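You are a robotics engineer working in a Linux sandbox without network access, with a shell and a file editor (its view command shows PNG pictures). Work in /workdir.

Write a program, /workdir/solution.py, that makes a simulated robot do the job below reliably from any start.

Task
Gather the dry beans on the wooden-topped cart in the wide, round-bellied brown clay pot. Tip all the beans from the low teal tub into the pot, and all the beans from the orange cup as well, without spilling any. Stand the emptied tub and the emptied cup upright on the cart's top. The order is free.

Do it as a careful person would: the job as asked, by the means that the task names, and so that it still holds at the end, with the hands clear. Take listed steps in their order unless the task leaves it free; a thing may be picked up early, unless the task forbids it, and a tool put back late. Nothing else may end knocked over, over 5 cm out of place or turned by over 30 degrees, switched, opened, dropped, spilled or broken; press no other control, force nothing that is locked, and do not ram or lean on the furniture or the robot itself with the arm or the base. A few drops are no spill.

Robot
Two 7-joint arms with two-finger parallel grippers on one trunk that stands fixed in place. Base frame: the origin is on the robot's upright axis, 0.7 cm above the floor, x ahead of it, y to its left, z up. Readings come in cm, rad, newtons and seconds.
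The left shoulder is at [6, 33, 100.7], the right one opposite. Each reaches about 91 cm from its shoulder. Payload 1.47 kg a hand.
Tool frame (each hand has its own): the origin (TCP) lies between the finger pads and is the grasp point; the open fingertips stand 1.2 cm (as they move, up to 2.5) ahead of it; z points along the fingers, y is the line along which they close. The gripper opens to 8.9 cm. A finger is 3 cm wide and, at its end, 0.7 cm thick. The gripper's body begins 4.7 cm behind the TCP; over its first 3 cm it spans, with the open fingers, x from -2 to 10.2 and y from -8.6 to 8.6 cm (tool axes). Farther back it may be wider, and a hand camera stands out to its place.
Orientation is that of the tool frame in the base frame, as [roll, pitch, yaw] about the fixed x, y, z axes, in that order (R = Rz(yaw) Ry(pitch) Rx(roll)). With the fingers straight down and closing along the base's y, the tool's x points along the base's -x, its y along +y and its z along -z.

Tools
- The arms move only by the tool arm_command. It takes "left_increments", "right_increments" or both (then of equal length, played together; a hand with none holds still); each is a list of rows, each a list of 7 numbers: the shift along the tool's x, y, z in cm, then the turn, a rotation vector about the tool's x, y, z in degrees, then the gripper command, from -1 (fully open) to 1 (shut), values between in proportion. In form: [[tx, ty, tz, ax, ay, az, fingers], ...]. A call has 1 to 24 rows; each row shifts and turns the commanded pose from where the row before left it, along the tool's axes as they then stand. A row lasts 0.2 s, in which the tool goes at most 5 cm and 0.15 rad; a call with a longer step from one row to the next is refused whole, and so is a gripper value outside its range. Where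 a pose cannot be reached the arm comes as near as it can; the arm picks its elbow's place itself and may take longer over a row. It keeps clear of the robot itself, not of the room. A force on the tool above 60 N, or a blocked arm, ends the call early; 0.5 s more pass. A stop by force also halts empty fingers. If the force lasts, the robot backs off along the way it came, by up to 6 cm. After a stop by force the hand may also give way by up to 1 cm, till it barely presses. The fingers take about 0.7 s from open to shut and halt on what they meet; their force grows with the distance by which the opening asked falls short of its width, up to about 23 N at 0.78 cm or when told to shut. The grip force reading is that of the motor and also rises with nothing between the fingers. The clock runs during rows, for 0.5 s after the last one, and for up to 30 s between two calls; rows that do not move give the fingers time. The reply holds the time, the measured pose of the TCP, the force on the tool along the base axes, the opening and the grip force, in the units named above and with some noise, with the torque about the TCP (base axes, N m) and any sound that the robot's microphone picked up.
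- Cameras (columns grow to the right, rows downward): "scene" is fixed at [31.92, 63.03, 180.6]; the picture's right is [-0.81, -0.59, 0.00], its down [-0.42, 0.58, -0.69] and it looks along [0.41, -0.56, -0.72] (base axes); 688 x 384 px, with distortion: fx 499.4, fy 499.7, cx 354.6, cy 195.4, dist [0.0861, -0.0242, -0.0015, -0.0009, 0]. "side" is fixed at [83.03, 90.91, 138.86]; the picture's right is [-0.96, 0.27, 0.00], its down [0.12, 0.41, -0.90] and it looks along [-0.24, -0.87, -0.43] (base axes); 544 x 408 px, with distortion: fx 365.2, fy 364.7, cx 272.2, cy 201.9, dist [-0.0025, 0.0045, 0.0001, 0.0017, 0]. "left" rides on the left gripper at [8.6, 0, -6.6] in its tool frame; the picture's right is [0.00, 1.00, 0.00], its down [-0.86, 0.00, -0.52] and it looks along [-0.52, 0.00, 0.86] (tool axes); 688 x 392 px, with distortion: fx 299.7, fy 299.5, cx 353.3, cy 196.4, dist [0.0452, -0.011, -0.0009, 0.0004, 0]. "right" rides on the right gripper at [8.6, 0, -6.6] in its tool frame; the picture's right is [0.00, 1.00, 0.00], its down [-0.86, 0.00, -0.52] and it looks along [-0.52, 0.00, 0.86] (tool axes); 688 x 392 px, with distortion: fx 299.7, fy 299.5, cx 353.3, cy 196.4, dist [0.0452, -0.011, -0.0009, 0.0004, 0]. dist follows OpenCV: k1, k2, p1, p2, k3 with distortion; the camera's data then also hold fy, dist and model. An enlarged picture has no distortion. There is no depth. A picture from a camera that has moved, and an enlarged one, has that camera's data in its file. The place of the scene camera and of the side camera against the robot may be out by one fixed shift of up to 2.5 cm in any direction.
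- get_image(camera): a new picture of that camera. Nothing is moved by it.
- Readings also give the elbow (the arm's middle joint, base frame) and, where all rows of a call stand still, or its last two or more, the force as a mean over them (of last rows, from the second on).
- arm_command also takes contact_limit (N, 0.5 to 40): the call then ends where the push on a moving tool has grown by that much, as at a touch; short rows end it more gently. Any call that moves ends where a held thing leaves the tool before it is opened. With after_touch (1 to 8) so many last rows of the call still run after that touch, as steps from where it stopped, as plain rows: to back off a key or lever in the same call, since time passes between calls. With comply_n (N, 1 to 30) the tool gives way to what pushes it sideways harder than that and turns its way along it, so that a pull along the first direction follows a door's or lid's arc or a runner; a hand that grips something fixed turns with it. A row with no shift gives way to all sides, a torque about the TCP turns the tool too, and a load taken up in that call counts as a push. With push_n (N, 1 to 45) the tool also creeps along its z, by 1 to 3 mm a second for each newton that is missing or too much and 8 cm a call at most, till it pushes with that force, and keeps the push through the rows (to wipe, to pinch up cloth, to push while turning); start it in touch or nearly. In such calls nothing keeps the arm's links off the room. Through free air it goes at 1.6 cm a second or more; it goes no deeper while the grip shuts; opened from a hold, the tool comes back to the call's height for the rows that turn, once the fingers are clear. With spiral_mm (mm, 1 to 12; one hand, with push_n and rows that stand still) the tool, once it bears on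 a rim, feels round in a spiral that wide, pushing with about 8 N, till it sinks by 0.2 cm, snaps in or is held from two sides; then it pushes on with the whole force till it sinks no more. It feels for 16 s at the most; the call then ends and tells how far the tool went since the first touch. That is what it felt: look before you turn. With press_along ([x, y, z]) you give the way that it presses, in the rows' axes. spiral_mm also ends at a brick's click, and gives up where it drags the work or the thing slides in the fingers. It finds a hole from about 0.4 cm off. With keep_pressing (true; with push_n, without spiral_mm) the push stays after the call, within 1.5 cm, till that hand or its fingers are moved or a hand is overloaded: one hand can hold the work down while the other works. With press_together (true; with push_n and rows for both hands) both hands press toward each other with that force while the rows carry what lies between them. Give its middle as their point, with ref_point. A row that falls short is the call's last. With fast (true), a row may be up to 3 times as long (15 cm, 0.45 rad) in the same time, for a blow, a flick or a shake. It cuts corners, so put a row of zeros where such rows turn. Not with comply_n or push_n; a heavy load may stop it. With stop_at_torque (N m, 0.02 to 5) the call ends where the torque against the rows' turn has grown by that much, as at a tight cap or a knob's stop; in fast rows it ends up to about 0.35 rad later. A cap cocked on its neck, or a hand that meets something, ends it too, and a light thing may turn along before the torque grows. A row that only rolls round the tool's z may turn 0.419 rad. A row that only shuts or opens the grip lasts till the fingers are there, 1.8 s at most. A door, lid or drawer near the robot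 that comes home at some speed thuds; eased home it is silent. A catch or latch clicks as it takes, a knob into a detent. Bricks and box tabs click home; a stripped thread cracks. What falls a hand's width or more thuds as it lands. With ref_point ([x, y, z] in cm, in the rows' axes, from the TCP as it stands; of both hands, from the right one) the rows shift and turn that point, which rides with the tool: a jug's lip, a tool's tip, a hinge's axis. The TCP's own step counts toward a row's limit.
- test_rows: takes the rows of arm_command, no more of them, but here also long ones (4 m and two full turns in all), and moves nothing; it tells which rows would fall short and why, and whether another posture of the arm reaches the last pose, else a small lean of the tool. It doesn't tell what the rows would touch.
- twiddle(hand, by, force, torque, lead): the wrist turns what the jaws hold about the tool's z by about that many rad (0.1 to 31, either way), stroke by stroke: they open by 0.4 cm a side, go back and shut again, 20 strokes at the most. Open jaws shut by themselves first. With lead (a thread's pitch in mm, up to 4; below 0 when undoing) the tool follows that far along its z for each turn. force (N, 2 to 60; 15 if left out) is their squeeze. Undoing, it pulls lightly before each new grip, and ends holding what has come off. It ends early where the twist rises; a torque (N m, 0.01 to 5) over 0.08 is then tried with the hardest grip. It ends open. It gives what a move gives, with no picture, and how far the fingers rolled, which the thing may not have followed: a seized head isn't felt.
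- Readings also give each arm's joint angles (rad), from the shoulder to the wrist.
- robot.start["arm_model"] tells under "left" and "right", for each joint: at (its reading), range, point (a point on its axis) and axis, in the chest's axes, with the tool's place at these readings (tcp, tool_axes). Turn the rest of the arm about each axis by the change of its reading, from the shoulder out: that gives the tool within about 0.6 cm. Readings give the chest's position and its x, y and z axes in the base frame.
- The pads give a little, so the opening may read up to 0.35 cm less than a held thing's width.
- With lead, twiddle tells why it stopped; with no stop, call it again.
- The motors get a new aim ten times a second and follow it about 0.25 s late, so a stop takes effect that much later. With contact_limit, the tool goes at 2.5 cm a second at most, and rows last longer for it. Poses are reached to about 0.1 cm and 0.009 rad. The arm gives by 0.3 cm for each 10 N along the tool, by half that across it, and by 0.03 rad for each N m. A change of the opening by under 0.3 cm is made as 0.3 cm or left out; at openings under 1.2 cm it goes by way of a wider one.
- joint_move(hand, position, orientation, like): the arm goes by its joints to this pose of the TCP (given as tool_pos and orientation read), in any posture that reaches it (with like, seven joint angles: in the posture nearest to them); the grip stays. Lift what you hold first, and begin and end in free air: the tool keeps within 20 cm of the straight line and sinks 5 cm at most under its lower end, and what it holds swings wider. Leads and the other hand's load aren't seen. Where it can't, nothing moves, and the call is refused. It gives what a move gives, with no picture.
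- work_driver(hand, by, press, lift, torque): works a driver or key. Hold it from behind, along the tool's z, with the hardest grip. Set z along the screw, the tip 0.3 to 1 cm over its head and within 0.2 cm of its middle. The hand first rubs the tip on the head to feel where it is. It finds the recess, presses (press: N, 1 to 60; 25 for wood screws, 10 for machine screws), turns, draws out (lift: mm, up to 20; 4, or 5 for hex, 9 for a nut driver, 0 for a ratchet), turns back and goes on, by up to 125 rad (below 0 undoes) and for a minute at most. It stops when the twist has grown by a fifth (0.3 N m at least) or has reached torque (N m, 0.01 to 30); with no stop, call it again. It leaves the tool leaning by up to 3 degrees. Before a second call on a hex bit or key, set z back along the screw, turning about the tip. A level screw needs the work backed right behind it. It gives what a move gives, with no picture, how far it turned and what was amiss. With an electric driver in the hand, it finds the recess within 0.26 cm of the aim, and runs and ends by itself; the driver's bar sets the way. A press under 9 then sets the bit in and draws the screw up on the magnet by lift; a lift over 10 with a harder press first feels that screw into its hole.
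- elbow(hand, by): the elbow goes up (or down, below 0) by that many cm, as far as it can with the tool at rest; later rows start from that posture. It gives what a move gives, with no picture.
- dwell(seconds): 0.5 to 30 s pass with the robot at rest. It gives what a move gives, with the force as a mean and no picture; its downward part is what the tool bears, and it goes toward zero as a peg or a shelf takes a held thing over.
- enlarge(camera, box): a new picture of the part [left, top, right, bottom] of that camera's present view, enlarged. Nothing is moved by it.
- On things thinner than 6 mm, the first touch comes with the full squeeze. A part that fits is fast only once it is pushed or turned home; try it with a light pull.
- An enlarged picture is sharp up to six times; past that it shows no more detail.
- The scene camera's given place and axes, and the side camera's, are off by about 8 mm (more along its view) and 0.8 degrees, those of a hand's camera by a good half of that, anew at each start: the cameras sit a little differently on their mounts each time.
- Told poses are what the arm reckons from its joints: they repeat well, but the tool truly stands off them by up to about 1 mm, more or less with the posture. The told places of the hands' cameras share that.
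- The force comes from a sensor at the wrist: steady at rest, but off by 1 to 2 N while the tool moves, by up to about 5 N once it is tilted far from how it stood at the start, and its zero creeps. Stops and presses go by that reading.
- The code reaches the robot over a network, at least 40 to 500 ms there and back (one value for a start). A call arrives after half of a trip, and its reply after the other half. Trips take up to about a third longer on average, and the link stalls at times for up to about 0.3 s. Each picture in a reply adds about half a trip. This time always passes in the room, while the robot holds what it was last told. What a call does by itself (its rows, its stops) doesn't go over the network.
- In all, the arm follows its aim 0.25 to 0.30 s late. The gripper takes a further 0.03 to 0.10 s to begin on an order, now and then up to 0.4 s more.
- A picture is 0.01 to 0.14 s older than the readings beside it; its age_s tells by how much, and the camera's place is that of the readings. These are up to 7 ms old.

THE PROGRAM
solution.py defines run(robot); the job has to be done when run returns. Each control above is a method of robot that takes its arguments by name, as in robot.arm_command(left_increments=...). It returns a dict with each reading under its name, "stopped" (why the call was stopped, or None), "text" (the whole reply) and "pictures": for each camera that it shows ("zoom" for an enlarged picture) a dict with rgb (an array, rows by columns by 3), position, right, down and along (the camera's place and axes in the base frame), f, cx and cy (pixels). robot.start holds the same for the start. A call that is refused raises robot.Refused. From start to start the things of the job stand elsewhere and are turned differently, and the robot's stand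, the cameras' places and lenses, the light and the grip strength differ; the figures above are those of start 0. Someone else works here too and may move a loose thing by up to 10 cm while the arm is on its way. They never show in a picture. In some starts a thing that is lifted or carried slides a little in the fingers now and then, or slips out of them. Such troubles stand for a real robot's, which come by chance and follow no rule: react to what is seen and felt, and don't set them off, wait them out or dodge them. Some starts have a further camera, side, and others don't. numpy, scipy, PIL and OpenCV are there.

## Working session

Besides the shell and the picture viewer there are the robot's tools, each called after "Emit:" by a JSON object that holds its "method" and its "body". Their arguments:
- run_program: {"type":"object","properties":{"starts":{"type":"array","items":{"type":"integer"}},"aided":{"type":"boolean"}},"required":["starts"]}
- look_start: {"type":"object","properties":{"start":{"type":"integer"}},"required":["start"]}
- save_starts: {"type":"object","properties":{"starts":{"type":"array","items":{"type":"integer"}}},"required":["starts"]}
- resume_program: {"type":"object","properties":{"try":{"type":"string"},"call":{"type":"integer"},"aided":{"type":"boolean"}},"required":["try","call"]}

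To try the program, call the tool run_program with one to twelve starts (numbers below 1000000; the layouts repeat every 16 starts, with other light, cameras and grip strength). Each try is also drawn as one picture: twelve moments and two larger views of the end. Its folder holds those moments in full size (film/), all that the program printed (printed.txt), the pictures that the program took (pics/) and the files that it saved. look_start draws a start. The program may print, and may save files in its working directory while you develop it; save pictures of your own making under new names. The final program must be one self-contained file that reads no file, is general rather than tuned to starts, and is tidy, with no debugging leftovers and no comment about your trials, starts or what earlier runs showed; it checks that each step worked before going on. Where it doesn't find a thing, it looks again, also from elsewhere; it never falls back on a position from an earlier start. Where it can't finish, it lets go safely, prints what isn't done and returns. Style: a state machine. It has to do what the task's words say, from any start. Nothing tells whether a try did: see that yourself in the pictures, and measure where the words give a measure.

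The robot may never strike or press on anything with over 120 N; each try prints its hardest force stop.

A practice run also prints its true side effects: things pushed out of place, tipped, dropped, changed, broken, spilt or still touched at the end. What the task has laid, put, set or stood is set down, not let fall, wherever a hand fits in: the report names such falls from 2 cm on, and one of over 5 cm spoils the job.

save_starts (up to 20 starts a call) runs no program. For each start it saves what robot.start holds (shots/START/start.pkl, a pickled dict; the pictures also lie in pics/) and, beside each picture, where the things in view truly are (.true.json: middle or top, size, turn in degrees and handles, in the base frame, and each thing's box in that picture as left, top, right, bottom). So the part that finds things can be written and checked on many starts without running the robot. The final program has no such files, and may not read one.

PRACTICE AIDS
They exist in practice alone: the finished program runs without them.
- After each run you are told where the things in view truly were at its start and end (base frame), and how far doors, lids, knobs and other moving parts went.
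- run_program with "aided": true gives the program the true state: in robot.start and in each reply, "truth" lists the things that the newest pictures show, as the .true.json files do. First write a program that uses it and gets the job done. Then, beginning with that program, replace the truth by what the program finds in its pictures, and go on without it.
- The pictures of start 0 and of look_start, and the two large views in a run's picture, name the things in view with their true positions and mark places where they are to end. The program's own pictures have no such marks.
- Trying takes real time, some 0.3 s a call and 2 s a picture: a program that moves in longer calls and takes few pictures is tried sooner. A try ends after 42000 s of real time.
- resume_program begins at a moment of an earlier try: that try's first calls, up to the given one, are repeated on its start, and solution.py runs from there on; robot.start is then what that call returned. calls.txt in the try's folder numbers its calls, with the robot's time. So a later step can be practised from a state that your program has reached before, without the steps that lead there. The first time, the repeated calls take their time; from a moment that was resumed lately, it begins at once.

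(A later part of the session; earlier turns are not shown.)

```bash
cd /workdir/dev; cat p2_plan.py
```

```text
# ---------------------------------------------------------------- arms and free space

class Arm:
    """Kinematics of one arm, for many postures (n, 7) at a time."""

    def __init__(self, start, hand):
        model = start["arm_model"][hand]
        chest = make_pose(np.array(start["chest axes"]).T, start["chest position"])
        self.hand = hand
        self.limits = np.array(model["range"])
        self.at = np.array(model["at"])
        self.points = apply(chest, np.array(model["point"]))
        axes = np.array(model["axis"]) @ chest[:3, :3].T
        self.axes = axes / np.linalg.norm(axes, axis=1, keepdims=True)
        self.cross = np.array([np.cross(np.eye(3), axis) for axis in self.axes])
        tool_axes = Rotation.from_matrix(np.array(model["tool_axes"]).T).as_matrix()
        self.tcp = chest @ make_pose(tool_axes, model["tcp"])
        self.shoulder = self.points[0]
        straight = np.linalg.inv(self.links(np.zeros((1, 7)))[0])
        self.ball_link = ARM_BALLS[:, 0].astype(int) - 1
        self.ball_place = apply(straight[self.ball_link], (self.shoulder + ARM_BALLS[:, 1:4])[:, None])
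        self.sense = np.sign((straight[:, :3, :3].swapaxes(1, 2) @ self.axes[..., None]).sum((1, 2)))

    def links(self, q):
        """Each link's move from where it is at the model's readings, (n, 7, 4, 4)."""
        angle = (q - self.at)[..., None, None]
        rotation = np.eye(3) + np.sin(angle) * self.cross + (1 - np.cos(angle)) * (self.cross @ self.cross)
        moves = make_pose(rotation, self.points - (rotation @ self.points[..., None])[..., 0])
        for k in range(1, 7):
            moves[:, k] = moves[:, k - 1] @ moves[:, k]
        return moves

    def tool(self, q):
        return self.links(q)[:, 6] @ self.tcp

    def balls(self, q):
        links = self.links(q)
        return np.concatenate([apply(links[:, self.ball_link], self.ball_place)[:, :, 0],
                               apply(links[:, 6] @ self.tcp, HAND_BALLS[:, :3])], 1)

    def reach(self, q, goal, rounds=3):
        """The least change of the joints that gets the tool to goal, and the error left."""
        for k in range(rounds + 1):
            links = self.links(q)
            tool = links[:, 6] @ self.tcp
            error = np.concatenate([(goal[..., :3, 3] - tool[:, :3, 3]) / 30, turn_between(tool, goal)], 1)
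            if k == rounds:
                return q, 30 * np.linalg.norm(error, axis=1)
            axes = (links[..., :3, :3] @ self.axes[..., None])[..., 0]
            points = apply(links, self.points[:, None])[:, :, 0]
            rates = np.concatenate([np.cross(axes, tool[:, None, :3, 3] - points) / 30, axes], 2)
            change = (rates @ np.linalg.solve(rates.swapaxes(1, 2) @ rates + 1e-4 * np.eye(6),
                                              error[..., None]))[..., 0]
            q = q + change / np.maximum(1, np.abs(change).max(1, keepdims=True) / 0.5)

    def postures(self, goals, swivel):
        """Elbow-up postures at the goal poses, the elbow swung aside by about swivel."""
        wrist = goals[:, :3, 3] - WRIST_BACK * goals[:, :3, 2] - self.shoulder
        q = np.tile([0.0, 0.3, 0.0, 1.5, 0.0, 0.9, 0.0], (len(goals), 1))
        q[:, 0] = np.arctan2(wrist[:, 1], wrist[:, 0]) - swivel
        q[:, 2] = swivel
        q = q * self.sense
        first = self.tool(q)
        for part in np.linspace(0.1, 1, 10):
            q, _ = self.reach(q, blend(first, goals, part), 1)
        q, error = self.reach(q, goals, 5)
        q[:, ::2] = (q[:, ::2] + np.pi) % (2 * np.pi) - np.pi
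        return q, error

    def ease(self, q):
        """Room left to the joint stops and to the stretched arm, in cm-like units."""
        stops = np.minimum(q - self.limits[:, 0], self.limits[:, 1] - q).min(1)
        return np.minimum(10 * (stops - 0.15), 8 * (q[:, 3] - 0.6))


BALL_RADII = np.concatenate([ARM_BALLS[:, 4], HAND_BALLS[:, 3]])


@dataclass
class Scene:
    """The cart's pose and the foot of each thing that stands on it."""
    cart: np.ndarray
    feet: dict = field(default_factory=dict)

    @property
    def top(self):
        return self.cart[2, 3]

    def set_top(self, height):
        self.cart = raised(self.cart, height - self.top)
        self.feet = {name: np.r_[foot[:2], height] for name, foot in self.feet.items()}

    def without(self, name):
        return Scene(self.cart, {n: foot for n, foot in self.feet.items() if n != name})

    def inset(self, points):
        """How far inside the top's edges the points are."""
        return (CART_HALF - np.abs(apply(np.linalg.inv(self.cart), points)[..., :2])).min(-1)

    def room(self, points, top_counts=True):
        """Distance from the points to the furniture and the things, less their berths."""
        local = apply(np.linalg.inv(self.cart), points)
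        gaps = [box_distance(local, WALL) - 3, box_distance(local, FRIDGE) - 3]
        if top_counts:
            gaps += [box_distance(local, CART) + 2 * np.clip(local[..., 2], 0, 3) - 4,
                     box_distance(local, CART_FRONT) - 2]
        for name, foot in self.feet.items():
            shape = SHAPES[name]
            far = np.hypot(points[..., 0] - foot[0], points[..., 1] - foot[1])
            for radius, height in shape.tiers:
                aside, above = far - radius, points[..., 2] - foot[2] - height
                gap = np.hypot(np.maximum(aside, 0), np.maximum(above, 0))
                gaps.append(gap + np.minimum(np.maximum(aside, above), 0) - shape.berth)
        return np.min(gaps, 0)


def skin(name):
    """Points on a vessel's wall, in its own frame."""
    (foot, _), (rim, height) = SHAPES[name].outline
    return np.concatenate([circle(foot + part * (rim - foot), part * height, 12) for part in (0, 0.5, 1)])


class Space:
    """Rates one arm's postures and paths by their slack: at least 0 is safe, more is better."""
    AMPLE = 4.0

    def __init__(self, arm, scene, other_balls=None):
        self.arm, self.scene = arm, scene
        self.other = np.full((len(BALL_RADII), 3), 1e3) if other_balls is None else other_balls

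    def slack(self, q, load=None):
        """load: points of a held vessel in the tool frame, (n, k, 3)."""
        balls = self.arm.balls(q)
        slack = np.minimum(self.arm.ease(q), (self.scene.room(balls) - BALL_RADII).min(1))
        trunk = np.min([box_distance(balls[:, 4:], box) for box in TRUNK], 0)
        slack = np.minimum(slack, (trunk - BALL_RADII[4:] - 2).min(1))
        large = BALL_RADII > 2
        own = balls[:, large]
        slack = np.minimum(slack, ball_gap(own, BALL_RADII[large], self.other[large], BALL_RADII[large]) - 4)
        slack = np.minimum(slack, ball_gap(own[:, 11:], BALL_RADII[large][11:], own[:, :5], BALL_RADII[:5]) - 2)
        if load is not None:
            points = apply(self.arm.tool(q), load)
            slack = np.minimum(slack, self.scene.room(points, False).min(1))
            slack = np.minimum(slack, ball_gap(points[:, ::3], 0, self.other[large], BALL_RADII[large]) - 4)
        return np.minimum(slack, self.AMPLE)

    def follow(self, q, path, load=None, grace=0.0):
        """Plays tool paths (a list of (n, 4, 4)) as the robot does: last postures, least slack plus grace."""
        q, slack = q.copy(), np.full(len(q), self.AMPLE)
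        for goals in path:
            live = np.flatnonzero(slack >= 0)
            if not len(live):
                break
            new, error = self.arm.reach(q[live], np.broadcast_to(goals, (len(q), 4, 4))[live])
            pace = 12 * (0.7 - np.abs(new - q[live]).max(1))
            here = self.slack(new, None if load is None else load[live]) + grace
            slack[live] = np.where(error < 0.2, np.min([slack[live], pace, here], 0), -9)
            q[live] = new
        return q, slack

    def swing(self, a, b):
        """The least slack on the straight way by the joints from posture a to b."""
        count = int(np.abs(b - a).max() / 0.06) + 2
        return self.slack(np.linspace(a, b, count)[1:]).min()


def ball_gap(a, a_radii, b, b_radii):
    """The least gap between two sets of balls, for each of a stack of sets."""
    square = (a * a).sum(-1)[..., None] + (b * b).sum(-1)[..., None, :] - 2 * a @ np.swapaxes(b, -1, -2)
    return (np.sqrt(np.maximum(square, 0)) - np.reshape(a_radii, (-1, 1)) - b_radii).min((-1, -2))


# ---------------------------------------------------------------- grips, pours and places

PINCH_DEPTH = {"tub": 2.8, "cup": 3.3}  # the fingers' lowest corner under the rim
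PINCH_OPENING = 3.4
PITCHES = np.array([24, 30, 37, 45, 54, 63]) * DEG
FULL_TILT = 130 * DEG
LIP_BACK = 2.0  # the lip stays this far short of the pot's middle
LIP_CLEAR = 2.5  # what the vessel and the hand keep over the pot's rim
CLEAR_HEIGHT = 5.0  # lifted by this, the fingers are well over the rim
CARRY_HEIGHT = SHAPES["pot"].height + LIP_CLEAR


@dataclass
class Grip:
    """A way to take a vessel: the tool's pose in its frame, its heading, the posture above it."""
    hand: str
    hold: np.ndarray
    heading: float
    hover: np.ndarray
    score: float

    def tool_at(self, foot):
        return shift(*foot) @ turn("z", self.heading) @ self.hold


@dataclass
class Pour:
    """A way to tip a vessel: its heading, the lip's bearing on it, its turn for each rad of tilt."""
    heading: float
    lip: float
    veer: float


def worth(slack):
    return 3.5 * (1 - np.exp(-np.maximum(slack, 0) / 1.2))


def bearing(way):
    return np.arctan2(way[..., 1], way[..., 0])


def choices(*options):
    """All combinations of the options, one array for each."""
    return np.array(list(itertools.product(*options))).T


def tool_attitude(heading, pitch):
    """Fingers pointing along heading and down by pitch, the camera on top."""
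    return turn("z", heading) @ turn("y", np.pi / 2 + pitch) @ turn("z", np.pi)


def pinch(name, pitch, side):
    """The tool's pose in the vessel's frame when it pinches the wall on that side (1 is left)."""
    shape = SHAPES[name]
    depth = np.minimum(PINCH_DEPTH[name], PAD_LENGTH * np.sin(pitch))
    rear = -depth / np.tan(pitch)
    front = np.minimum(depth * np.tan(pitch), FINGER_WIDTH * np.sin(pitch))
    inner = np.sqrt((shape.rim - shape.wall) ** 2 - ((front - rear) / 2) ** 2)
    corner = shift(-(front + rear) / 2, side * (shape.rim + inner) / 2, shape.height - depth)
    taper = np.arctan((shape.rim - shape.outline[0][0]) / shape.height)
    return corner @ turn("x", -side * taper) @ tool_attitude(0, pitch) @ shift(*-FINGER_CORNER)


def held_skin(name, hold):
    """Points on the held vessel's wall, in the tool frame."""
    return apply(np.linalg.inv(hold), skin(name))


def pour_path(name, hold, pot, pour, tilts):
    """Tool poses, one for each tilt, that tip the vessel about its lip over the pot's mouth.

    Also gives how high over the rim the lip is while the beans run. Works on stacks of pours too.
    """
    shape, mouth = SHAPES[name], SHAPES["pot"]
    hand, wall = apply(hold, HAND_BALLS[:, :3]), skin(name)
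    points = np.concatenate([hand, np.broadcast_to(wall, hand.shape[:-2] + wall.shape)], -2)
    keep = np.concatenate([HAND_BALLS[:, 3], np.zeros(len(wall))]) + LIP_CLEAR
    path, drop = [], LIP_CLEAR
    for tilt in tilts:
        vessel = (turn("z", pour.heading + pour.lip + pour.veer * tilt) @ shift(-LIP_BACK, 0, 0) @ turn("y", tilt)
                  @ shift(-shape.rim, 0, -shape.height) @ turn("z", -pour.lip))
        placed = apply(vessel, points)
        aside = np.maximum(np.linalg.norm(placed[..., :2], axis=-1) - mouth.radius, 0)
        need = np.where(aside < keep, np.sqrt(np.maximum(keep ** 2 - aside ** 2, 0)), keep - aside)
        height = (need - placed[..., 2]).max(-1)
        path.append(shift(pot[0], pot[1], pot[2] + mouth.height + height) @ vessel @ hold)
        if tilt > 75 * DEG:
            drop = np.maximum(drop, height)
    return path, drop


def carry_path(hold, a, b):
    """Tool poses that carry the vessel along a straight line, from tool pose a to b."""
    vessel = np.linalg.inv(hold)
    return [pose @ hold for pose in line(a @ vessel, b @ vessel, 5.0, 12 * DEG)]


def rate_grips(space, name, foot, step):
    """The better ways for this arm to take the vessel and lift it, from headings step apart."""
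    outward = bearing(foot - space.arm.shoulder)
    heading, pitch, side, swivel, pull = choices(
        outward + np.arange(-1.9, 1.9, step), PITCHES, (-1, 1), (-0.7, 0, 0.7), (0, 7))
    hold = pinch(name, pitch, side)
    down = shift(*foot) @ turn("z", heading) @ hold
    clear = raised(down, CLEAR_HEIGHT)
    up = shift(-pull * np.cos(outward), -pull * np.sin(outward), CARRY_HEIGHT) @ down
    hover, error = space.arm.postures(up, swivel)
    _, slack = space.follow(hover, [up] + line(up, clear) + line(clear, down), held_skin(name, hold))
    score = (worth(slack) - 9 * (PITCHES[-1] - pitch) ** 2 - 0.3 * np.abs(swivel) - 0.3 * np.abs(heading - outward)
             - 0.04 * pull)
    order = np.argsort(-score)
    order = order[(slack[order] >= 0) & (error[order] < 0.1)]
    return [Grip(space.arm.hand, hold[k], heading[k], hover[k], score[k])
            for kind in PITCHES for k in order[pitch[order] == kind][:24]]


def rate_pours(space, name, q, hold):
    """The ways to pour from lifted postures q with their holds, as (score, index, Pour, last posture)."""
    pot, shoulder = space.scene.feet["pot"], space.arm.shoulder
    tool = space.arm.tool(q)
    index, offset, ahead, veer = choices(
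        range(len(q)), np.arange(-90, 91, 15) * DEG, np.arange(0, 61, 20) * DEG, (0, 0.35, 0.7))
    index = index.astype(int)
    side = np.sign(hold[index, 1, 3])
    pours = np.array([bearing(pot - shoulder) + offset, side * (ahead - np.pi / 2), -side * veer])
    rough, drop = pour_path(name, hold[index], pot, Pour(*pours), np.linspace(0, FULL_TILT, 4))
    wrists = np.array([pose[:, :3, 3] - WRIST_BACK * pose[:, :3, 2] for pose in rough])
    span = np.linalg.norm(wrists - shoulder, axis=-1).max(0)
    free = space.scene.room(wrists[:, :, None]).min((0, 2)) - 6
    for pose in rough:
        free = np.minimum(free, (space.scene.room(apply(pose, HAND_BALLS[-7:, :3])) - HAND_BALLS[-7:, 3]).min(1))
    swing = np.linalg.norm(turn_between(tool[index], rough[0]), axis=-1)
    merit = -0.35 * (drop - LIP_CLEAR) - 0.4 * swing - 0.3 * veer
    promise = (merit + np.minimum(free, 3) - 0.25 * np.maximum(span - 58, 0)
               + np.random.default_rng(0).uniform(0, 2, len(merit)))
    likely = np.flatnonzero((span < 67) & (free > 0) & (drop < 9) & (swing < 150 * DEG))
    likely = likely[np.argsort(-promise[likely])][:1200]
    if not len(likely):
        return []
    index, pours, merit = index[likely], pours[:, likely], merit[likely]
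    tipping, _ = pour_path(name, hold[index], pot, Pour(*pours), np.linspace(0, FULL_TILT, 12))
    last, slack = space.follow(q[index], carry_path(hold[index], tool[index], tipping[0]) + tipping[1:],
                               held_skin(name, hold[index]))
    return [(worth(slack[k]) + merit[k], index[k], Pour(*pours[:, k]), last[k]) for k in np.flatnonzero(slack >= 0)]


def plan_vessel(space, name, foot, step):
    """The best grip from which this arm can pour, as (score, Grip, postures it passes), or None."""
    grips = rate_grips(space, name, foot, step)
    if not grips:
        return None
    pours = rate_pours(space, name, np.array([g.hover for g in grips]), np.array([g.hold for g in grips]))
    return max(((score + grips[k].score, grips[k], np.linspace(grips[k].hover, last, 5))
                for score, k, _, last in pours), key=lambda plan: plan[0], default=None)


def plan_place(space, name, q, hold, wish):
    """A pose near wish for the held vessel to stand in, on a free part of the top, or None."""
    scene, tool = space.scene, space.arm.tool(q[None])[0]
    x, y, twist = choices(np.arange(-24, 25, 2.0), np.arange(-24, 25, 2.0), np.arange(-40, 41, 20) * DEG)
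    vessel = shift(x, y, 0) @ wish @ turn("z", twist)
    inset = scene.inset(vessel[:, :3, 3]) - SHAPES[name].radius
    room = scene.room(apply(vessel, skin(name)), False).min(1)
    merit = np.minimum(inset, 2.5) + 0.5 * np.minimum(room, 2) - 0.25 * np.hypot(x, y) - 0.8 * np.abs(twist)
    likely = np.flatnonzero((inset > 0.8) & (room > 0))
    likely = likely[np.argsort(-merit[likely])][:500]
    if not len(likely):
        return None
    down, holds = vessel[likely] @ hold, np.tile(hold, (len(likely), 1, 1))
    up = raised(down, CARRY_HEIGHT)
    path = carry_path(holds, np.tile(tool, (len(likely), 1, 1)), up) + line(up, down)
    _, slack = space.follow(np.tile(q, (len(likely), 1)), path, held_skin(name, holds))
    score = np.where(slack >= 0, worth(slack) + merit[likely], -np.inf)
    return vessel[likely[score.argmax()]] if slack.max() >= 0 else None


def plan_lookouts(space, q, target, avoid=None):
    """Postures high up from which the hand's camera sees target, the best first.

    avoid holds the balls of the postures that the other arm will pass.
    """
    arm = space.arm
    way, far, high, swivel = choices(np.arange(-40, 101, 20) * DEG, (12, 20, 28, 34), (48, 56), np.arange(-1, 1.1, 0.5))
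    way = way * np.sign(arm.shoulder[1])
    wrist = np.stack([arm.shoulder[0] + far * np.cos(way), arm.shoulder[1] + far * np.sin(way),
                      space.scene.top + high], -1)
    aim = target - wrist
    pitch = np.arctan2(-aim[:, 2], np.linalg.norm(aim[:, :2], axis=1)) - 8 * DEG
    goals = shift(*wrist.T) @ tool_attitude(bearing(aim), pitch) @ shift(0, 0, WRIST_BACK)
    postures, error = arm.postures(goals, swivel)
    slack = np.where(error < 0.1, space.slack(postures), -1)
    score = worth(slack) - 0.4 * np.abs(postures - q).max(1)
    if avoid is not None:
        gap = ball_gap(arm.balls(postures)[:, None], BALL_RADII, avoid, BALL_RADII).min(1)
        score = score + 0.5 * np.minimum(gap, 16)
    return [postures[k] for k in np.argsort(-score) if slack[k] >= 0.5]
```

```bash
cd /workdir/dev; cat p3_body.py p4_job.py
```

```text
# ---------------------------------------------------------------- the robot

JOINT_STEPS = np.array([0.3, 0.25, 0.3, 0.3, 0.45, 0.45, 0.9])  # short steps keep the arm on the checked way


class Setback(Exception):
    """A step did not go as planned."""


class Body:
    """Moves the arms and keeps their newest readings."""

    def __init__(self, robot):
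        self.robot = robot
        self.reading = dict(robot.start)
        self.arms = {hand: Arm(robot.start, hand) for hand in HANDS}
        self.fingers = dict.fromkeys(HANDS, FULL_OPENING)

    def tool(self, hand):
        attitude = Rotation.from_euler("xyz", self.reading[hand + "_orientation"])
        return make_pose(attitude.as_matrix(), self.reading[hand + "_tool_pos"])

    def joints(self, hand):
        return np.array(self.reading[hand + "_joint angles"])

    def opening(self, hand):
        return self.reading[hand + "_grip_width"]

    def balls(self, hand):
        return self.arms[hand].balls(self.joints(hand)[None])[0]

    def space(self, hand, scene):
        return Space(self.arms[hand], scene, self.balls(other_hand(hand)))

    def command(self, control, **arguments):
        """Calls one of the robot's controls; returns why it stopped early, or None."""
        try:
            self.reading.update(getattr(self.robot, control)(**arguments))
        except self.robot.Refused as refusal:
            raise Setback(f"{control} was refused: {refusal}") from refusal
        return self.reading["stopped"]

    def rows(self, hand, start, path):
        grip = float(np.clip(1 - 2 * self.fingers[hand] / FULL_OPENING, -1, 1))
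        rows = []
        for goal in path:
            for pose in line(start, goal, 4.5, 8 * DEG):
                step = np.linalg.inv(start) @ pose
                rows.append([*step[:3, 3].tolist(),
                             *Rotation.from_matrix(step[:3, :3]).as_rotvec(degrees=True).tolist(), grip])
                start = pose
        return rows

    def play(self, hand, path, **options):
        """Runs the tool through the poses; returns why it stopped early, or None."""
        rows = self.rows(hand, self.tool(hand), path)
        for k in range(0, len(rows), 24):
            stopped = self.command("arm_command", **{hand + "_increments": rows[k:k + 24]}, **options)
            if stopped:
                return stopped
        return None

    def move(self, hand, path, **options):
        stopped = self.play(hand, path, **options)
        tool = self.tool(hand)
        if stopped:
            raise Setback(f"the {hand} arm stopped: {stopped}")
        if (np.linalg.norm(tool[:3, 3] - path[-1][:3, 3]) > 1.0
                or np.linalg.norm(turn_between(tool, path[-1])) > 5 * DEG):
            raise Setback(f"the {hand} arm fell short")

    def set_fingers(self, hand, opening):
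        self.fingers[hand] = opening
        self.play(hand, [self.tool(hand)] * 2)

    def route(self, space, goal):
        """Postures that lead by the joints to goal, clear of everything, or None."""
        start = self.joints(space.arm.hand)
        least = min(0.0, space.slack(start[None])[0] - 0.3)
        best, best_slack = [goal], space.swing(start, goal)
        random = np.random.default_rng(0)
        for spread in np.linspace(0.15, 0.8, 150):
            if best_slack >= least + (2.0 if spread < 0.3 else 0.3):
                break
            via = start + random.uniform(0.2, 0.8, 7) * (goal - start) + random.normal(0, spread, 7)
            if space.slack(via[None])[0] > best_slack + 0.5:
                slack = min(space.swing(start, via), space.swing(via, goal))
                if slack > best_slack + 0.5:
                    best, best_slack = [via, goal], slack
        return best if best_slack >= least else None

    def swing(self, space, goals):
        """Takes the empty hand by its joints to the first of the postures that it has a clear way to."""
        hand = space.arm.hand
        route = next(filter(None, (self.route(space, goal) for goal in goals)), None)
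        if route is None:
            raise Setback(f"the {hand} arm has no clear way")
        for posture in route:
            start = self.joints(hand)
            count = int(np.ceil(np.abs((posture - start) / JOINT_STEPS).max() - 0.05))
            for q in np.linspace(start, posture, count + 1)[1:]:
                tool = space.arm.tool(q[None])[0]
                stopped = self.command("joint_move", hand=hand, position=tool[:3, 3].tolist(), like=q.tolist(),
                                       orientation=Rotation.from_matrix(tool[:3, :3]).as_euler("xyz").tolist())
                if stopped:
                    raise Setback(f"the {hand} arm stopped: {stopped}")
                if np.abs(self.balls(hand) - space.arm.balls(q[None]))[0, 4:].max() > 5:
                    raise Setback(f"the {hand} arm took another posture")


def other_hand(hand):
    return HANDS[1 - HANDS.index(hand)]


class Eyes:
    """Takes pictures, with each camera's pose corrected and the robot's own parts blanked out."""
    BALL = np.concatenate([circle(np.cos(up), np.sin(up), 8) for up in (-1.2, -0.4, 0.4, 1.2)])

    def __init__(self, body):
        self.body = body
        self.cameras = sorted({*body.robot.start["pictures"], *HANDS})
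        self.offsets = dict.fromkeys(self.cameras, np.eye(4))

    def picture(self, camera):
        return self.body.robot.get_image(camera=camera)["pictures"][camera]

    def view(self, camera, picture):
        view = View(camera, picture)
        view.pose = view.told @ self.offsets[camera]
        parts = []
        for hand in HANDS:
            if hand == camera:
                parts += [apply(self.body.tool(hand), block) for block in finger_blocks(self.body.opening(hand))]
            else:
                parts += list(self.body.balls(hand)[:, None] + BALL_RADII[:, None, None] * self.BALL)
        return view.without(*parts)

    def take(self, camera, cart):
        view = self.view(camera, self.picture(camera))
        view.learn_wood(cart)
        return view

    def survey(self):
        """Calibrates the cameras on the open fingers and the cart; gives the cart's pose and the views."""
        pictures = {camera: self.picture(camera) for camera in self.cameras}
        self.offsets = dict.fromkeys(self.cameras, np.eye(4))
        for hand in HANDS:
            self.offsets[hand], shown = find_mount(View(hand, pictures[hand]), self.body.tool(hand))
            if shown < 0.5:
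                raise Setback(f"the {hand} fingers do not show well")
        views = [self.view(camera, picture) for camera, picture in pictures.items()]
        cart = guess_cart(views)
        for view in views:
            view.learn_wood(cart)
        cart, shown = fit_cart(views, cart)
        if shown < 0.4:
            raise Setback("the cart does not show well")
        self.offsets = {view.camera: np.linalg.inv(view.told) @ view.pose for view in views}
        return cart, views


# ---------------------------------------------------------------- the job

class State(Enum):
    SURVEY = auto()
    SEARCH = auto()
    CHOOSE = auto()
    APPROACH = auto()
    PINCH = auto()
    LIFT = auto()
    CARRY = auto()
    TIP = auto()
    GO_BACK = auto()
    SET_DOWN = auto()
    RELEASE = auto()
    RECOVER = auto()
    FINISH = auto()
    GIVE_UP = auto()
    DONE = auto()


class Job:
    """The state machine: each state is the method of its name and returns the next state."""
    MOST_STEPS = 150
    MOST_SETBACKS = 14
    MOST_APPROACHES = 8
    MOST_TIPS = 3
    BARE_FLOOR = 0.35  # the most mottle that an empty vessel shows

    def __init__(self, robot):
        self.body = Body(robot)
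        self.eyes = Eyes(self.body)
        self.scene = self.surveyed_top = None
        self.seen = set()  # the things that the newest look showed
        self.todo = list(VESSELS)
        self.approaches = dict.fromkeys(VESSELS, 0)
        self.tips = dict.fromkeys(VESSELS, 0)
        self.setbacks = 0
        self.name = self.grip = None  # the vessel being worked on and the way to take it
        self.passes = self.planned = None  # the postures of that plan and the feet it was made for
        self.hold = None  # the tool's pose in the vessel's frame while it is held
        self.home = self.place = None  # poses of the vessel: where it should go back, where it will
        self.pour = self.tipping = None
        self.way_out = None  # the tool's pose over the vessel while the hand is down at it

    def run(self):
        state = State.SURVEY
        for step in itertools.count():
            if state is State.DONE:
                return
            if step == self.MOST_STEPS:
                state = State.GIVE_UP
            try:
                state = getattr(self, state.name.lower())()
            except Setback as setback:
                print(f"{state.name}: {setback}")
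                self.setbacks += 1
                state = State.RECOVER if self.setbacks <= self.MOST_SETBACKS else State.GIVE_UP

    # ---- what the states share

    @property
    def hand(self):
        return self.grip.hand

    @property
    def tool(self):
        return self.body.tool(self.hand)

    @property
    def vessel(self):
        return self.tool @ np.linalg.inv(self.hold)

    @property
    def space(self):
        return self.body.space(self.hand, self.scene.without(self.name))

    def is_clear(self, path, hold):
        """Whether the working arm can follow the path with the vessel in that hold."""
        _, slack = self.space.follow(self.body.joints(self.hand)[None], path, held_skin(self.name, hold[None]), 0.4)
        return slack[0] >= 0

    def find_things(self, views):
        self.seen = set()
        for name in SHAPES:
            foot = None if self.hold is not None and name == self.name else locate(views, name, self.scene)
            if foot is not None:
                self.scene.feet[name] = foot
                self.seen.add(name)

    def look(self):
        """Finds the things anew with all cameras, and checks the hold on a vessel in the hand."""
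        views = {camera: self.eyes.take(camera, self.scene.cart) for camera in self.eyes.cameras}
        load = []
        if self.hold is not None:
            self.check_hold(views[self.hand])
            load = [apply(self.vessel, hull(self.name, 0.5))]
        self.find_things([view.without(*load) for view in views.values()])
        return views

    def measure(self, view):
        """Places the standing vessel, and with it the top's height, exactly from a close view."""
        foot, shown = fit_thing([view], self.name, self.scene.feet[self.name], 1.0)
        if shown < 0.25 or abs(foot[2] - self.surveyed_top) > 2.5:
            raise Setback(f"the {self.name} does not stand where it was seen")
        self.scene.feet[self.name] = foot
        self.scene.set_top(foot[2])

    def check_hold(self, view):
        """Makes sure that the upright vessel is in the fingers, and notes how it has slid there."""
        if not self.is_pinching():
            raise Setback(f"the {self.name} is not in the fingers")
        vessel = self.vessel
        foot, shown = fit_thing([view], self.name, vessel[:3, 3], 1.0)
        if shown > 0.25 and np.linalg.norm(foot - vessel[:3, 3]) < 2.0:
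            self.hold = np.linalg.inv(make_pose(vessel[:3, :3], foot)) @ self.tool

    def is_pinching(self):
        return 0.12 < self.body.opening(self.hand) < 2.2

    def firmness(self):
        """How deep the fingers reach under the rim, as a part of what was planned."""
        now, planned = (SHAPES[self.name].height - apply(hold, FINGER_CORNER[None])[0, 2]
                        for hold in (self.hold, self.grip.hold))
        return now / planned

    def has_beans(self, view, foot):
        return mottle(view, self.name, foot) > self.BARE_FLOOR

    def park(self, hand, target, avoid=None):
        """Takes an empty hand high up and out of the way, its camera on target."""
        self.body.set_fingers(hand, PINCH_OPENING)
        space = self.body.space(hand, self.scene)
        self.body.swing(space, plan_lookouts(space, self.body.joints(hand), target, avoid)[:6])

    def stand_down(self, vessel):
        """Lowers the held vessel to that pose until the top bears it."""
        down = vessel @ self.hold
        self.way_out = raised(down, CARRY_HEIGHT)
        self.body.move(self.hand, [self.way_out, raised(down, 2.5)], contact_limit=5)
        stopped = self.body.play(self.hand, line(raised(down, 2.5), raised(down, -2.0), 0.3), contact_limit=3)
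        if not stopped or not self.is_pinching() or self.tool[2, 3] - down[2, 3] > 1.8:
            raise Setback(f"the {self.name} did not come to stand on the top")
        self.scene.feet[self.name] = vessel[:3, 3]
        self.hold = None

    def level(self):
        """Brings a held vessel upright and to the height at which it is carried."""
        if self.tipping is not None:
            apart = [np.linalg.norm(turn_between(self.tool, pose)) for pose in self.tipping]
            self.body.move(self.hand, self.tipping[np.argmin(apart)::-1])
            self.tipping = None
        self.leave()

    def leave(self):
        """Takes the hand straight up and on to where it came down from."""
        if self.way_out is not None:
            way_out, self.way_out = self.way_out, None
            rise = np.clip(way_out[2, 3] - self.tool[2, 3], 0, CLEAR_HEIGHT)
            self.body.move(self.hand, line(self.tool, raised(self.tool, rise), 0.7))
            self.body.move(self.hand, line(self.tool, way_out, 2.5))

    def let_go(self):
        self.hold = self.tipping = None
        if self.grip is not None:
            if self.is_pinching():
                self.body.set_fingers(self.hand, PINCH_OPENING)
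            self.leave()

    # ---- the states

    def survey(self):
        """Finds the cart and the things on it."""
        cart, views = self.eyes.survey()
        self.scene, self.surveyed_top = Scene(cart), cart[2, 3]
        self.find_things(views)
        return State.CHOOSE if self.seen == set(SHAPES) else State.SEARCH

    def search(self):
        """Looks from elsewhere for what did not show."""
        found = set()
        for along in (0, 30, -30):
            for hand in HANDS:
                self.park(hand, apply(self.scene.cart, np.array([[along, 0, 0]]))[0])
            self.look()
            found |= self.seen
            if found == set(SHAPES):
                break
        self.seen = found
        return State.CHOOSE if "pot" in found and found & set(self.todo) else State.FINISH

    def choose(self):
        """Picks the vessel, the hand and the grip with the most room."""
        names = [name for name in self.todo
                 if self.approaches[name] < self.MOST_APPROACHES and self.tips[name] < self.MOST_TIPS]
        if not names:
            return State.FINISH
        if "pot" not in self.seen or not self.seen & set(names):
            return State.SEARCH
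        for step in (8 * DEG, 3 * DEG):
            plans = [(plan, name) for name in names if name in self.seen for arm in self.body.arms.values()
                     for plan in [plan_vessel(Space(arm, self.scene.without(name)), name, self.scene.feet[name], step)]
                     if plan]
            if plans:
                (_, self.grip, self.passes), self.name = max(
                    plans, key=lambda pair: pair[0][0] - self.approaches[pair[1]] // 2)
                self.planned = dict(self.scene.feet)
                return State.APPROACH
        raise Setback("no clear way to take and tip the " + " or the ".join(names))

    def approach(self):
        """Brings the hand over the vessel and sees whether the plan still holds."""
        self.approaches[self.name] += 1
        self.park(other_hand(self.hand), self.scene.feet["pot"], self.body.arms[self.hand].balls(self.passes))
        self.body.set_fingers(self.hand, PINCH_OPENING)
        self.body.swing(self.body.space(self.hand, self.scene), [self.grip.hover])
        self.body.set_fingers(self.hand, FULL_OPENING)
        views = self.look()
        if self.name not in self.seen or any(
                np.linalg.norm(self.scene.feet[name] - self.planned[name]) > 3 for name in (self.name, "pot")):
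            return State.CHOOSE
        self.measure(views[self.hand])
        self.find_things(list(views.values()))
        down = self.grip.tool_at(self.scene.feet[self.name])
        clear = raised(down, CLEAR_HEIGHT)
        return State.PINCH if self.is_clear(line(self.tool, clear) + line(clear, down), self.grip.hold) else State.CHOOSE

    def pinch(self):
        """Goes down over the vessel's wall and shuts the fingers on it."""
        foot = self.scene.feet[self.name]
        self.way_out = self.tool
        self.body.set_fingers(self.hand, PINCH_OPENING)
        self.body.move(self.hand, [raised(self.grip.tool_at(foot), CLEAR_HEIGHT)], contact_limit=5)
        self.measure(self.eyes.take(self.hand, self.scene.cart))
        if np.linalg.norm(self.scene.feet[self.name] - foot) > 1.5:
            raise Setback(f"the {self.name} has moved")
        down = self.grip.tool_at(self.scene.feet[self.name])
        self.body.play(self.hand, [raised(down, CLEAR_HEIGHT - 0.5), down], contact_limit=4)
        if np.linalg.norm(self.tool[:3, 3] - down[:3, 3]) > 0.7:
            raise Setback(f"the fingers met something over the {self.name}")
        self.body.set_fingers(self.hand, 0.0)
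        self.home = down @ np.linalg.inv(self.grip.hold)
        self.hold = np.linalg.inv(self.home) @ self.tool
        self.check_hold(self.eyes.take(self.hand, self.scene.cart))
        if self.firmness() < 0.8:
            self.hold = None
            raise Setback(f"the pinch on the {self.name} is too shallow")
        return State.LIFT

    def lift(self):
        """Raises the vessel above the pot's rim."""
        del self.scene.feet[self.name]
        self.pour = self.place = None
        self.leave()
        return State.CARRY

    def carry(self):
        """Takes the vessel to the pot, until a new look shows it right over the mouth."""
        self.look()
        if self.firmness() < 0.7:
            raise Setback(f"the {self.name} has slid too far in the fingers")
        if "pot" not in self.seen:
            raise Setback("the pot does not show")
        pot = self.scene.feet["pot"]
        if self.pour is not None:
            path, _ = pour_path(self.name, self.hold, pot, self.pour, np.linspace(0, FULL_TILT, 14))
            if np.linalg.norm(path[0][:3, 3] - self.tool[:3, 3]) < 2.5 and self.is_clear(path, self.hold):
                return State.TIP
        pours = rate_pours(self.space, self.name, self.body.joints(self.hand)[None], self.hold[None])
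        if not pours:
            raise Setback("this grip cannot pour into the pot")
        self.pour = max(pours, key=lambda rated: rated[0])[2]
        path, _ = pour_path(self.name, self.hold, pot, self.pour, [0.0])
        self.body.move(self.hand, carry_path(self.hold, self.tool, path[0]))
        return State.CARRY

    def tip(self):
        """Tips the beans out, further and with a rocking if some stayed before, and looks into the vessel."""
        again = self.tips[self.name] > 0
        self.tips[self.name] += 1
        for extra in (25, 15, 5, 0) if again else (0,):
            tilts = np.arange(0, FULL_TILT + (extra + 1) * DEG, 5 * DEG)
            self.tipping, _ = pour_path(self.name, self.hold, self.scene.feet["pot"], self.pour, tilts)
            if self.is_clear(self.tipping, self.hold):
                break
        self.body.move(self.hand, self.tipping)
        if again:
            self.body.move(self.hand, [self.tipping[-4], self.tipping[-1]] * 3)
        self.body.command("dwell", seconds=1.0)
        self.level()
        view = self.eyes.take(self.hand, self.scene.cart)
        self.check_hold(view)
        return State.CARRY if not again and self.has_beans(view, self.vessel[:3, 3]) else State.GO_BACK

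    def go_back(self):
        """Takes the vessel over its old place, or the nearest if it is sliding, until a new look shows that free."""
        self.look()
        if self.place is not None:
            down = self.place @ self.hold
            up = raised(down, CARRY_HEIGHT)
            if np.linalg.norm(up[:3, 3] - self.tool[:3, 3]) < 2.5 and self.is_clear([up] + line(up, down), self.hold):
                return State.SET_DOWN
        below = shift(*self.vessel[:2, 3], self.scene.top) @ turn("z", bearing(self.vessel[:3, 0]))
        for wish in (self.home, below) if self.firmness() > 0.85 else (below, self.home):
            self.place = plan_place(self.space, self.name, self.body.joints(self.hand), self.hold, wish)
            if self.place is not None:
                break
        else:
            raise Setback(f"no free place for the {self.name}")
        self.body.move(self.hand, carry_path(self.hold, self.tool, raised(self.place @ self.hold, CARRY_HEIGHT)))
        return State.GO_BACK

    def set_down(self):
        self.stand_down(self.place)
        return State.RELEASE

    def release(self):
        """Lets go and checks from above that the vessel stands and is empty."""
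        self.let_go()
        self.body.set_fingers(self.hand, FULL_OPENING)
        view = self.look()[self.hand]
        self.measure(view)
        if self.tips[self.name] and not self.has_beans(view, self.scene.feet[self.name]):
            self.todo.remove(self.name)
        return State.CHOOSE

    def recover(self):
        """Gets back to a state from which the job can go on."""
        if self.scene is None:
            for hand in HANDS:
                self.body.move(hand, [self.body.tool(hand) @ turn("z", (-1) ** self.setbacks * self.setbacks * 0.3)])
            return State.SURVEY if self.setbacks < 5 else State.GIVE_UP
        if self.hold is not None and self.is_pinching():
            self.level()
            return State.GO_BACK
        self.let_go()
        self.scene.set_top(self.surveyed_top)
        self.look()
        return State.CHOOSE

    def finish(self):
        """Takes both hands clear and checks that everything stands."""
        for hand in HANDS:
            self.park(hand, self.scene.cart[:3, 3])
        self.look()
        self.report()
        return State.DONE

    def give_up(self):
        """Stands a held vessel back where it came from and lets go."""
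        try:
            if self.hold is not None and self.is_pinching():
                self.level()
                self.body.move(self.hand, carry_path(self.hold, self.tool, raised(self.home @ self.hold, CARRY_HEIGHT)))
                self.stand_down(self.home)
            self.let_go()
        except Setback as setback:
            print(f"Could not let go: {setback}")
        self.report()
        return State.DONE

    def report(self):
        undone = [f"the {name} is not emptied" for name in self.todo]
        undone += [f"the {name} was not seen standing on the cart" for name in VESSELS if name not in self.seen]
        print("Not done: " + "; ".join(undone) if undone else "Done: the beans are in the pot, tub and cup stand empty.")


def run(robot):
    Job(robot).run()
```

```bash
cd /workdir/dev; cat ds.py d8.py d10.py x_log.py x_beans.py sm.py; ls /workdir; ls /workdir/runs 2>/dev/null | tail -40
```

```text
"""close-up data set from logs"""
from lv import *
import glob,os
N={'tub':'small tub','cup':'bean cup'}
def data(pat='0[1-9][0-9]_*'):
    D=[]
    for f in sorted(glob.glob(f'/workdir/runs/{pat}/log.pkl')):
        run=f.split('/')[-2]
        if run.startswith('011'): continue
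        c=f'/tmp/ds_{run}.pkl'
        if not os.path.exists(c):
            out=[]; last=None
            for e in entries(run):
                if e['camera']==e['hand'] and e['truth'] and e['state'] not in('finish','search','survey'):
                    t=[x for x in e['truth'] if x['name']==N[e['name']]]
                    key=(round(e['reading']['time']))
                    if t and key!=last and not(run=='012_start15' and key>140): e['t']=t[0]; e['run']=run; out.append(e); last=key
            pickle.dump(out,open(c,'wb'))
        D+=pickle.load(open(c,'rb'))
    for e in D: e['foot']=np.array(e['t']['centre'])-[0,0,SHAPES[e['name']].height/2]
    return D
def evaluate(D,show=.6):
    R={}; rnd=np.random.default_rng(0)
    for e in D:
        if e['t']['tilt']>4: continue
        v=view_of(e); k=(e['name'],'hold' if e['hold'] is not None else e['state'])
        for _ in range(2):
            g,sh=fit_thing([v],e['name'],e['foot']+rnd.normal(0,.35,3),1.0); d=g-e['foot']; R.setdefault(k,[]).append(np.r_[d,sh])
            if np.abs(d).max()>show: print('   ',e['run'],k,e['reading']['time'],d,round(sh,2))
    for k,r in sorted(R.items()):
        r=np.array(r); print(k,len(r),'mean',r.mean(0),'sd',r.std(0)[:3],'max',np.abs(r[:,:3]).max(0),'minshown',r[:,3].min().round(2))
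if __name__=='__main__':
    evaluate(data(*sys.argv[1:]))
from ds import *
ims=[]
for e in data(sys.argv[1]):
    if e['state'] in('tip','release') and (e['name']=='cup' or mottle(view_of(e),"tub",e["foot"])>.25):
        v=view_of(e); foot=e['foot']; S=SHAPES[e['name']]
        p=v.project(foot+circle(S.rim,S.height,16)); lo=np.maximum(p.min(0)-5,0).astype(int); hi=(p.max(0)+5).astype(int)
        im=(255*(e['picture']['rgb'][lo[1]:hi[1],lo[0]:hi[0]]/255.)**.7).astype(np.uint8); im=cv2.resize(im,(220,220),interpolation=cv2.INTER_CUBIC)
        cv2.putText(im,e['run'][9:]+f" {mottle(v,e['name'],foot):.3f}",(4,18),0,.6,(255,255,0),2); ims.append(im)
sheet(ims,6,220,220)
from ds import *
R={}
for e in data(sys.argv[1]):
    if e['state'] in('tip','release','high','approach','go_back'):
        R.setdefault((e['name'],e['state']),[]).append(f"{e['run'][9:]}:{mottle(view_of(e),e['name'],e['foot']):.2f}")
for k,r in sorted(R.items()): print(k,' '.join(r))


import pickle, time, traceback
_N={'pot':'clay pot','tub':'small tub','cup':'bean cup','bottle':'baby lotion bottle'}
class _Spy:
    def __init__(s,robot): s.r=robot; s.start=robot.start; s.Refused=robot.Refused; s.truth={t['name']:t for t in robot.start.get('truth',[])}; s.log=[]; s.lines=[]; s.job=None; s.state=''
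    def __getattr__(s,k):
        def f(**a):
            r=getattr(s.r,k)(**a)
            for t in r.get('truth',[]): s.truth[t['name']]=t
            if k=='get_image':
                j=s.job; p=dict(r['pictures'][a['camera']])
                s.log.append(dict(state=s.state,camera=a['camera'],picture=p,truth=r.get('truth'),reading={k:v for k,v in j.body.reading.items() if k not in('pictures','text','arm_model','truth')},offset=j.eyes.offsets[a['camera']],scene=j.scene and (j.scene.cart.copy(),dict(j.scene.feet)),name=j.name,hold=j.hold,hand=j.grip and j.grip.hand))
            elif k=='joint_move' and np.abs(np.array(r[a['hand']+'_joint angles'])-a['like']).max()>.08: s.say('  DEVIATES',np.round(a['like'],2),np.array(r[a['hand']+'_joint angles'])-a['like'],r['stopped'])
            elif r.get('stopped'): s.say('  stop',r['stopped'][:90])
            for l in r.get('text','').splitlines():
                if k!='get_image' and not l.startswith(('time','left','right','chest','stop','truth')): s.say('  TEXT',l[:120])
            return r
        return f
    def say(s,*a): s.lines.append(' '.join(map(str,a)))
    def foot(s,n):
        t=s.truth.get(_N[n]); return np.r_[t['centre'][:2],t['centre'][2]-SHAPES[n].height/2] if t else np.zeros(3)*np.nan
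def run(robot):
    np.set_printoptions(precision=2,suppress=True,linewidth=200)
    spy=_Spy(robot); job=spy.job=Job(spy); G=globals(); aided=bool(spy.truth)
    def wrap_state(n):
        f=getattr(job,n)
        def g():
            spy.state=n; t0=time.time(); spy.say(n.upper(),job.name,round(job.body.reading['time']))
            try: r=f()
            except Setback as e: spy.say('  SETBACK',str(e)[:150]); raise
            if n=='choose' and r is State.APPROACH: spy.say('  plan',job.name,job.hand,'pitch',np.degrees(np.arcsin(-job.grip.hold[2,2])).round(),'score',round(job.grip.score,1),f'{time.time()-t0:.0f}s')
            if n=='carry': spy.say('  pour',np.degrees([job.pour.heading,job.pour.lip]).round(),job.pour.veer)
            if n=='set_down': spy.say('  stood',np.round(job.tool[2,3]-job.way_out[2,3]+CARRY_HEIGHT,2),'from home',(job.place-job.home)[:2,3])
            return r
        setattr(job,n,g)
    for st in State:
        if st is not State.DONE: wrap_state(st.name.lower())
    ft,fi,bi,ch,fc,fm=job.find_things,G['fit_thing'],G['mottle'],job.check_hold,G['fit_cart'],G['find_mount']
    def find_things(v):
        ft(v); spy.say('  look',*[f"{n}{job.scene.feet[n]-spy.foot(n) if aided and _N[n] in spy.truth else job.scene.feet[n].round(1)}" for n in SHAPES if n in job.seen],'MISSING' if len(job.seen)+(job.hold is not None)<4 else '')
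    def fit(v,n,f,rise):
        r=fi(v,n,f,rise)
        if rise>.5: spy.say('  fit',n,'d',r[0]-f,'err',r[0]-spy.foot(n),'shown',round(r[1],2))
        return r
    def beans(v,n,f): r=bi(v,n,f); spy.say('  beans',np.round(r,2)); return r
    def hold(v): ch(v); spy.say('  hold w',job.body.opening(job.hand),'firm',round(job.firmness(),2),'tilt',spy.truth.get(_N[job.name],{}).get('tilt'))
    def cart(*a): r=fc(*a); spy.say('  cart',r[0][:3,3],round(r[1],2)); return r
    def mount(*a): r=fm(*a); spy.say('  mount',r[0][:3,3],round(r[1],2)); return r
    job.find_things=find_things; job.check_hold=hold; G.update(fit_thing=fit,mottle=beans,fit_cart=cart,find_mount=mount)
    try: job.run()
    except Exception: spy.say(traceback.format_exc()); print(traceback.format_exc()[-700:])
    finally:
        G.update(fit_thing=fi,mottle=bi,fit_cart=fc,find_mount=fm)
        open('log.txt','w').write('\n'.join(spy.lines)+'\n')
        for e in spy.log: e['picture']['rgb']=cv2.imencode('.png',np.asarray(e['picture']['rgb']))[1]
        pickle.dump(spy.log,open('log.pkl','wb'))

_Job=Job
class Job(_Job):
    def __init__(s,r): super().__init__(r); s.todo=['cup']
    def tip(self):
        top=104; self.tips['cup']=3
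        for k in range(9):
            tilts=np.linspace(0,top*DEG,16)
            self.tipping,_=pour_path(self.name,self.hold,self.scene.feet["pot"],self.pour,tilts)
            self.body.move(self.hand,self.tipping+self.tipping[-2::-1]); self.tipping=None
            v=self.eyes.take(self.hand,self.scene.cart); self.check_hold(v)
            a=mottle(v,self.name,self.vessel[:3,3])
            f=self.vessel[:3,3]; t=sample(v.tone,v.project(f+np.concatenate([circle(r,.6,40) for r in (1,1.5,2)])))@[1,.5,0]; t=t[~np.isnan(t)]
            self.body.robot.say('  top',top,t.std())
            if a<.3 or t.std()<.13 or self.firmness()<.55: break
            top+=2.5
        return State.GO_BACK
    def finish(s): return State.DONE
import sys,re,glob
for f in sorted(glob.glob(f'/workdir/runs/{sys.argv[1]}*/log.txt')):
    o=f.split('/')[-2]
    for l in open(f):
        w=l.split()
        if not w: continue
        if w[0]=='plan': o+=f'\n  {w[1]} {w[2][0]}{w[4][:-2]} s{w[6]}:'
        elif w[0]=='hold': o+=f' {w[4]}'+(f'/{w[6]}°' if len(w)>6 and w[6] not in('0','1','2','None') else '')
        elif w[0]=='beans': o+=f' B{w[1]}'
        elif w[0]=='stood': o+=f' st{w[1]}'
        elif w[0] in('SETBACK','DEVIATES'): o+=' <'+l.strip()[:110]+'>'
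        elif w[0]=='TEXT' and 'the force on the tool changed' not in l and 'mean' not in l and 'allow' not in l: o+=' <'+l.strip()[5:70]+'>'
        elif 'MISSING' in l: o+=' MISS('+''.join(n[0] for n in('pot','tub','cup','bottle') if n not in l)+')'
        elif w[0] in('SEARCH','GIVE_UP','Traceback'): o+=' '+w[0]
        elif w[0]=='fit' and float(w[-1])<.3: o+=' weak'+w[-1]
    print(o)
dev
pics
runs
shots
solution.py
start0
004_start14
004_start8
004_start9
005_start6
005_start8
006_start1
006_start13
006_start2
006_start24
006_start3
006_start4
006_start40
006_start5
006_start7
006_start9
010_start7
011_start40
011_start7
011_start8
012_start0
012_start10
012_start12
012_start15
013_start10
014_start10
015_start10
016_start16
016_start17
016_start18
016_start19
016_start20
016_start21
016_start22
016_start23
017_start25
017_start26
017_start27
017_start28
017_start29
017_start30
```

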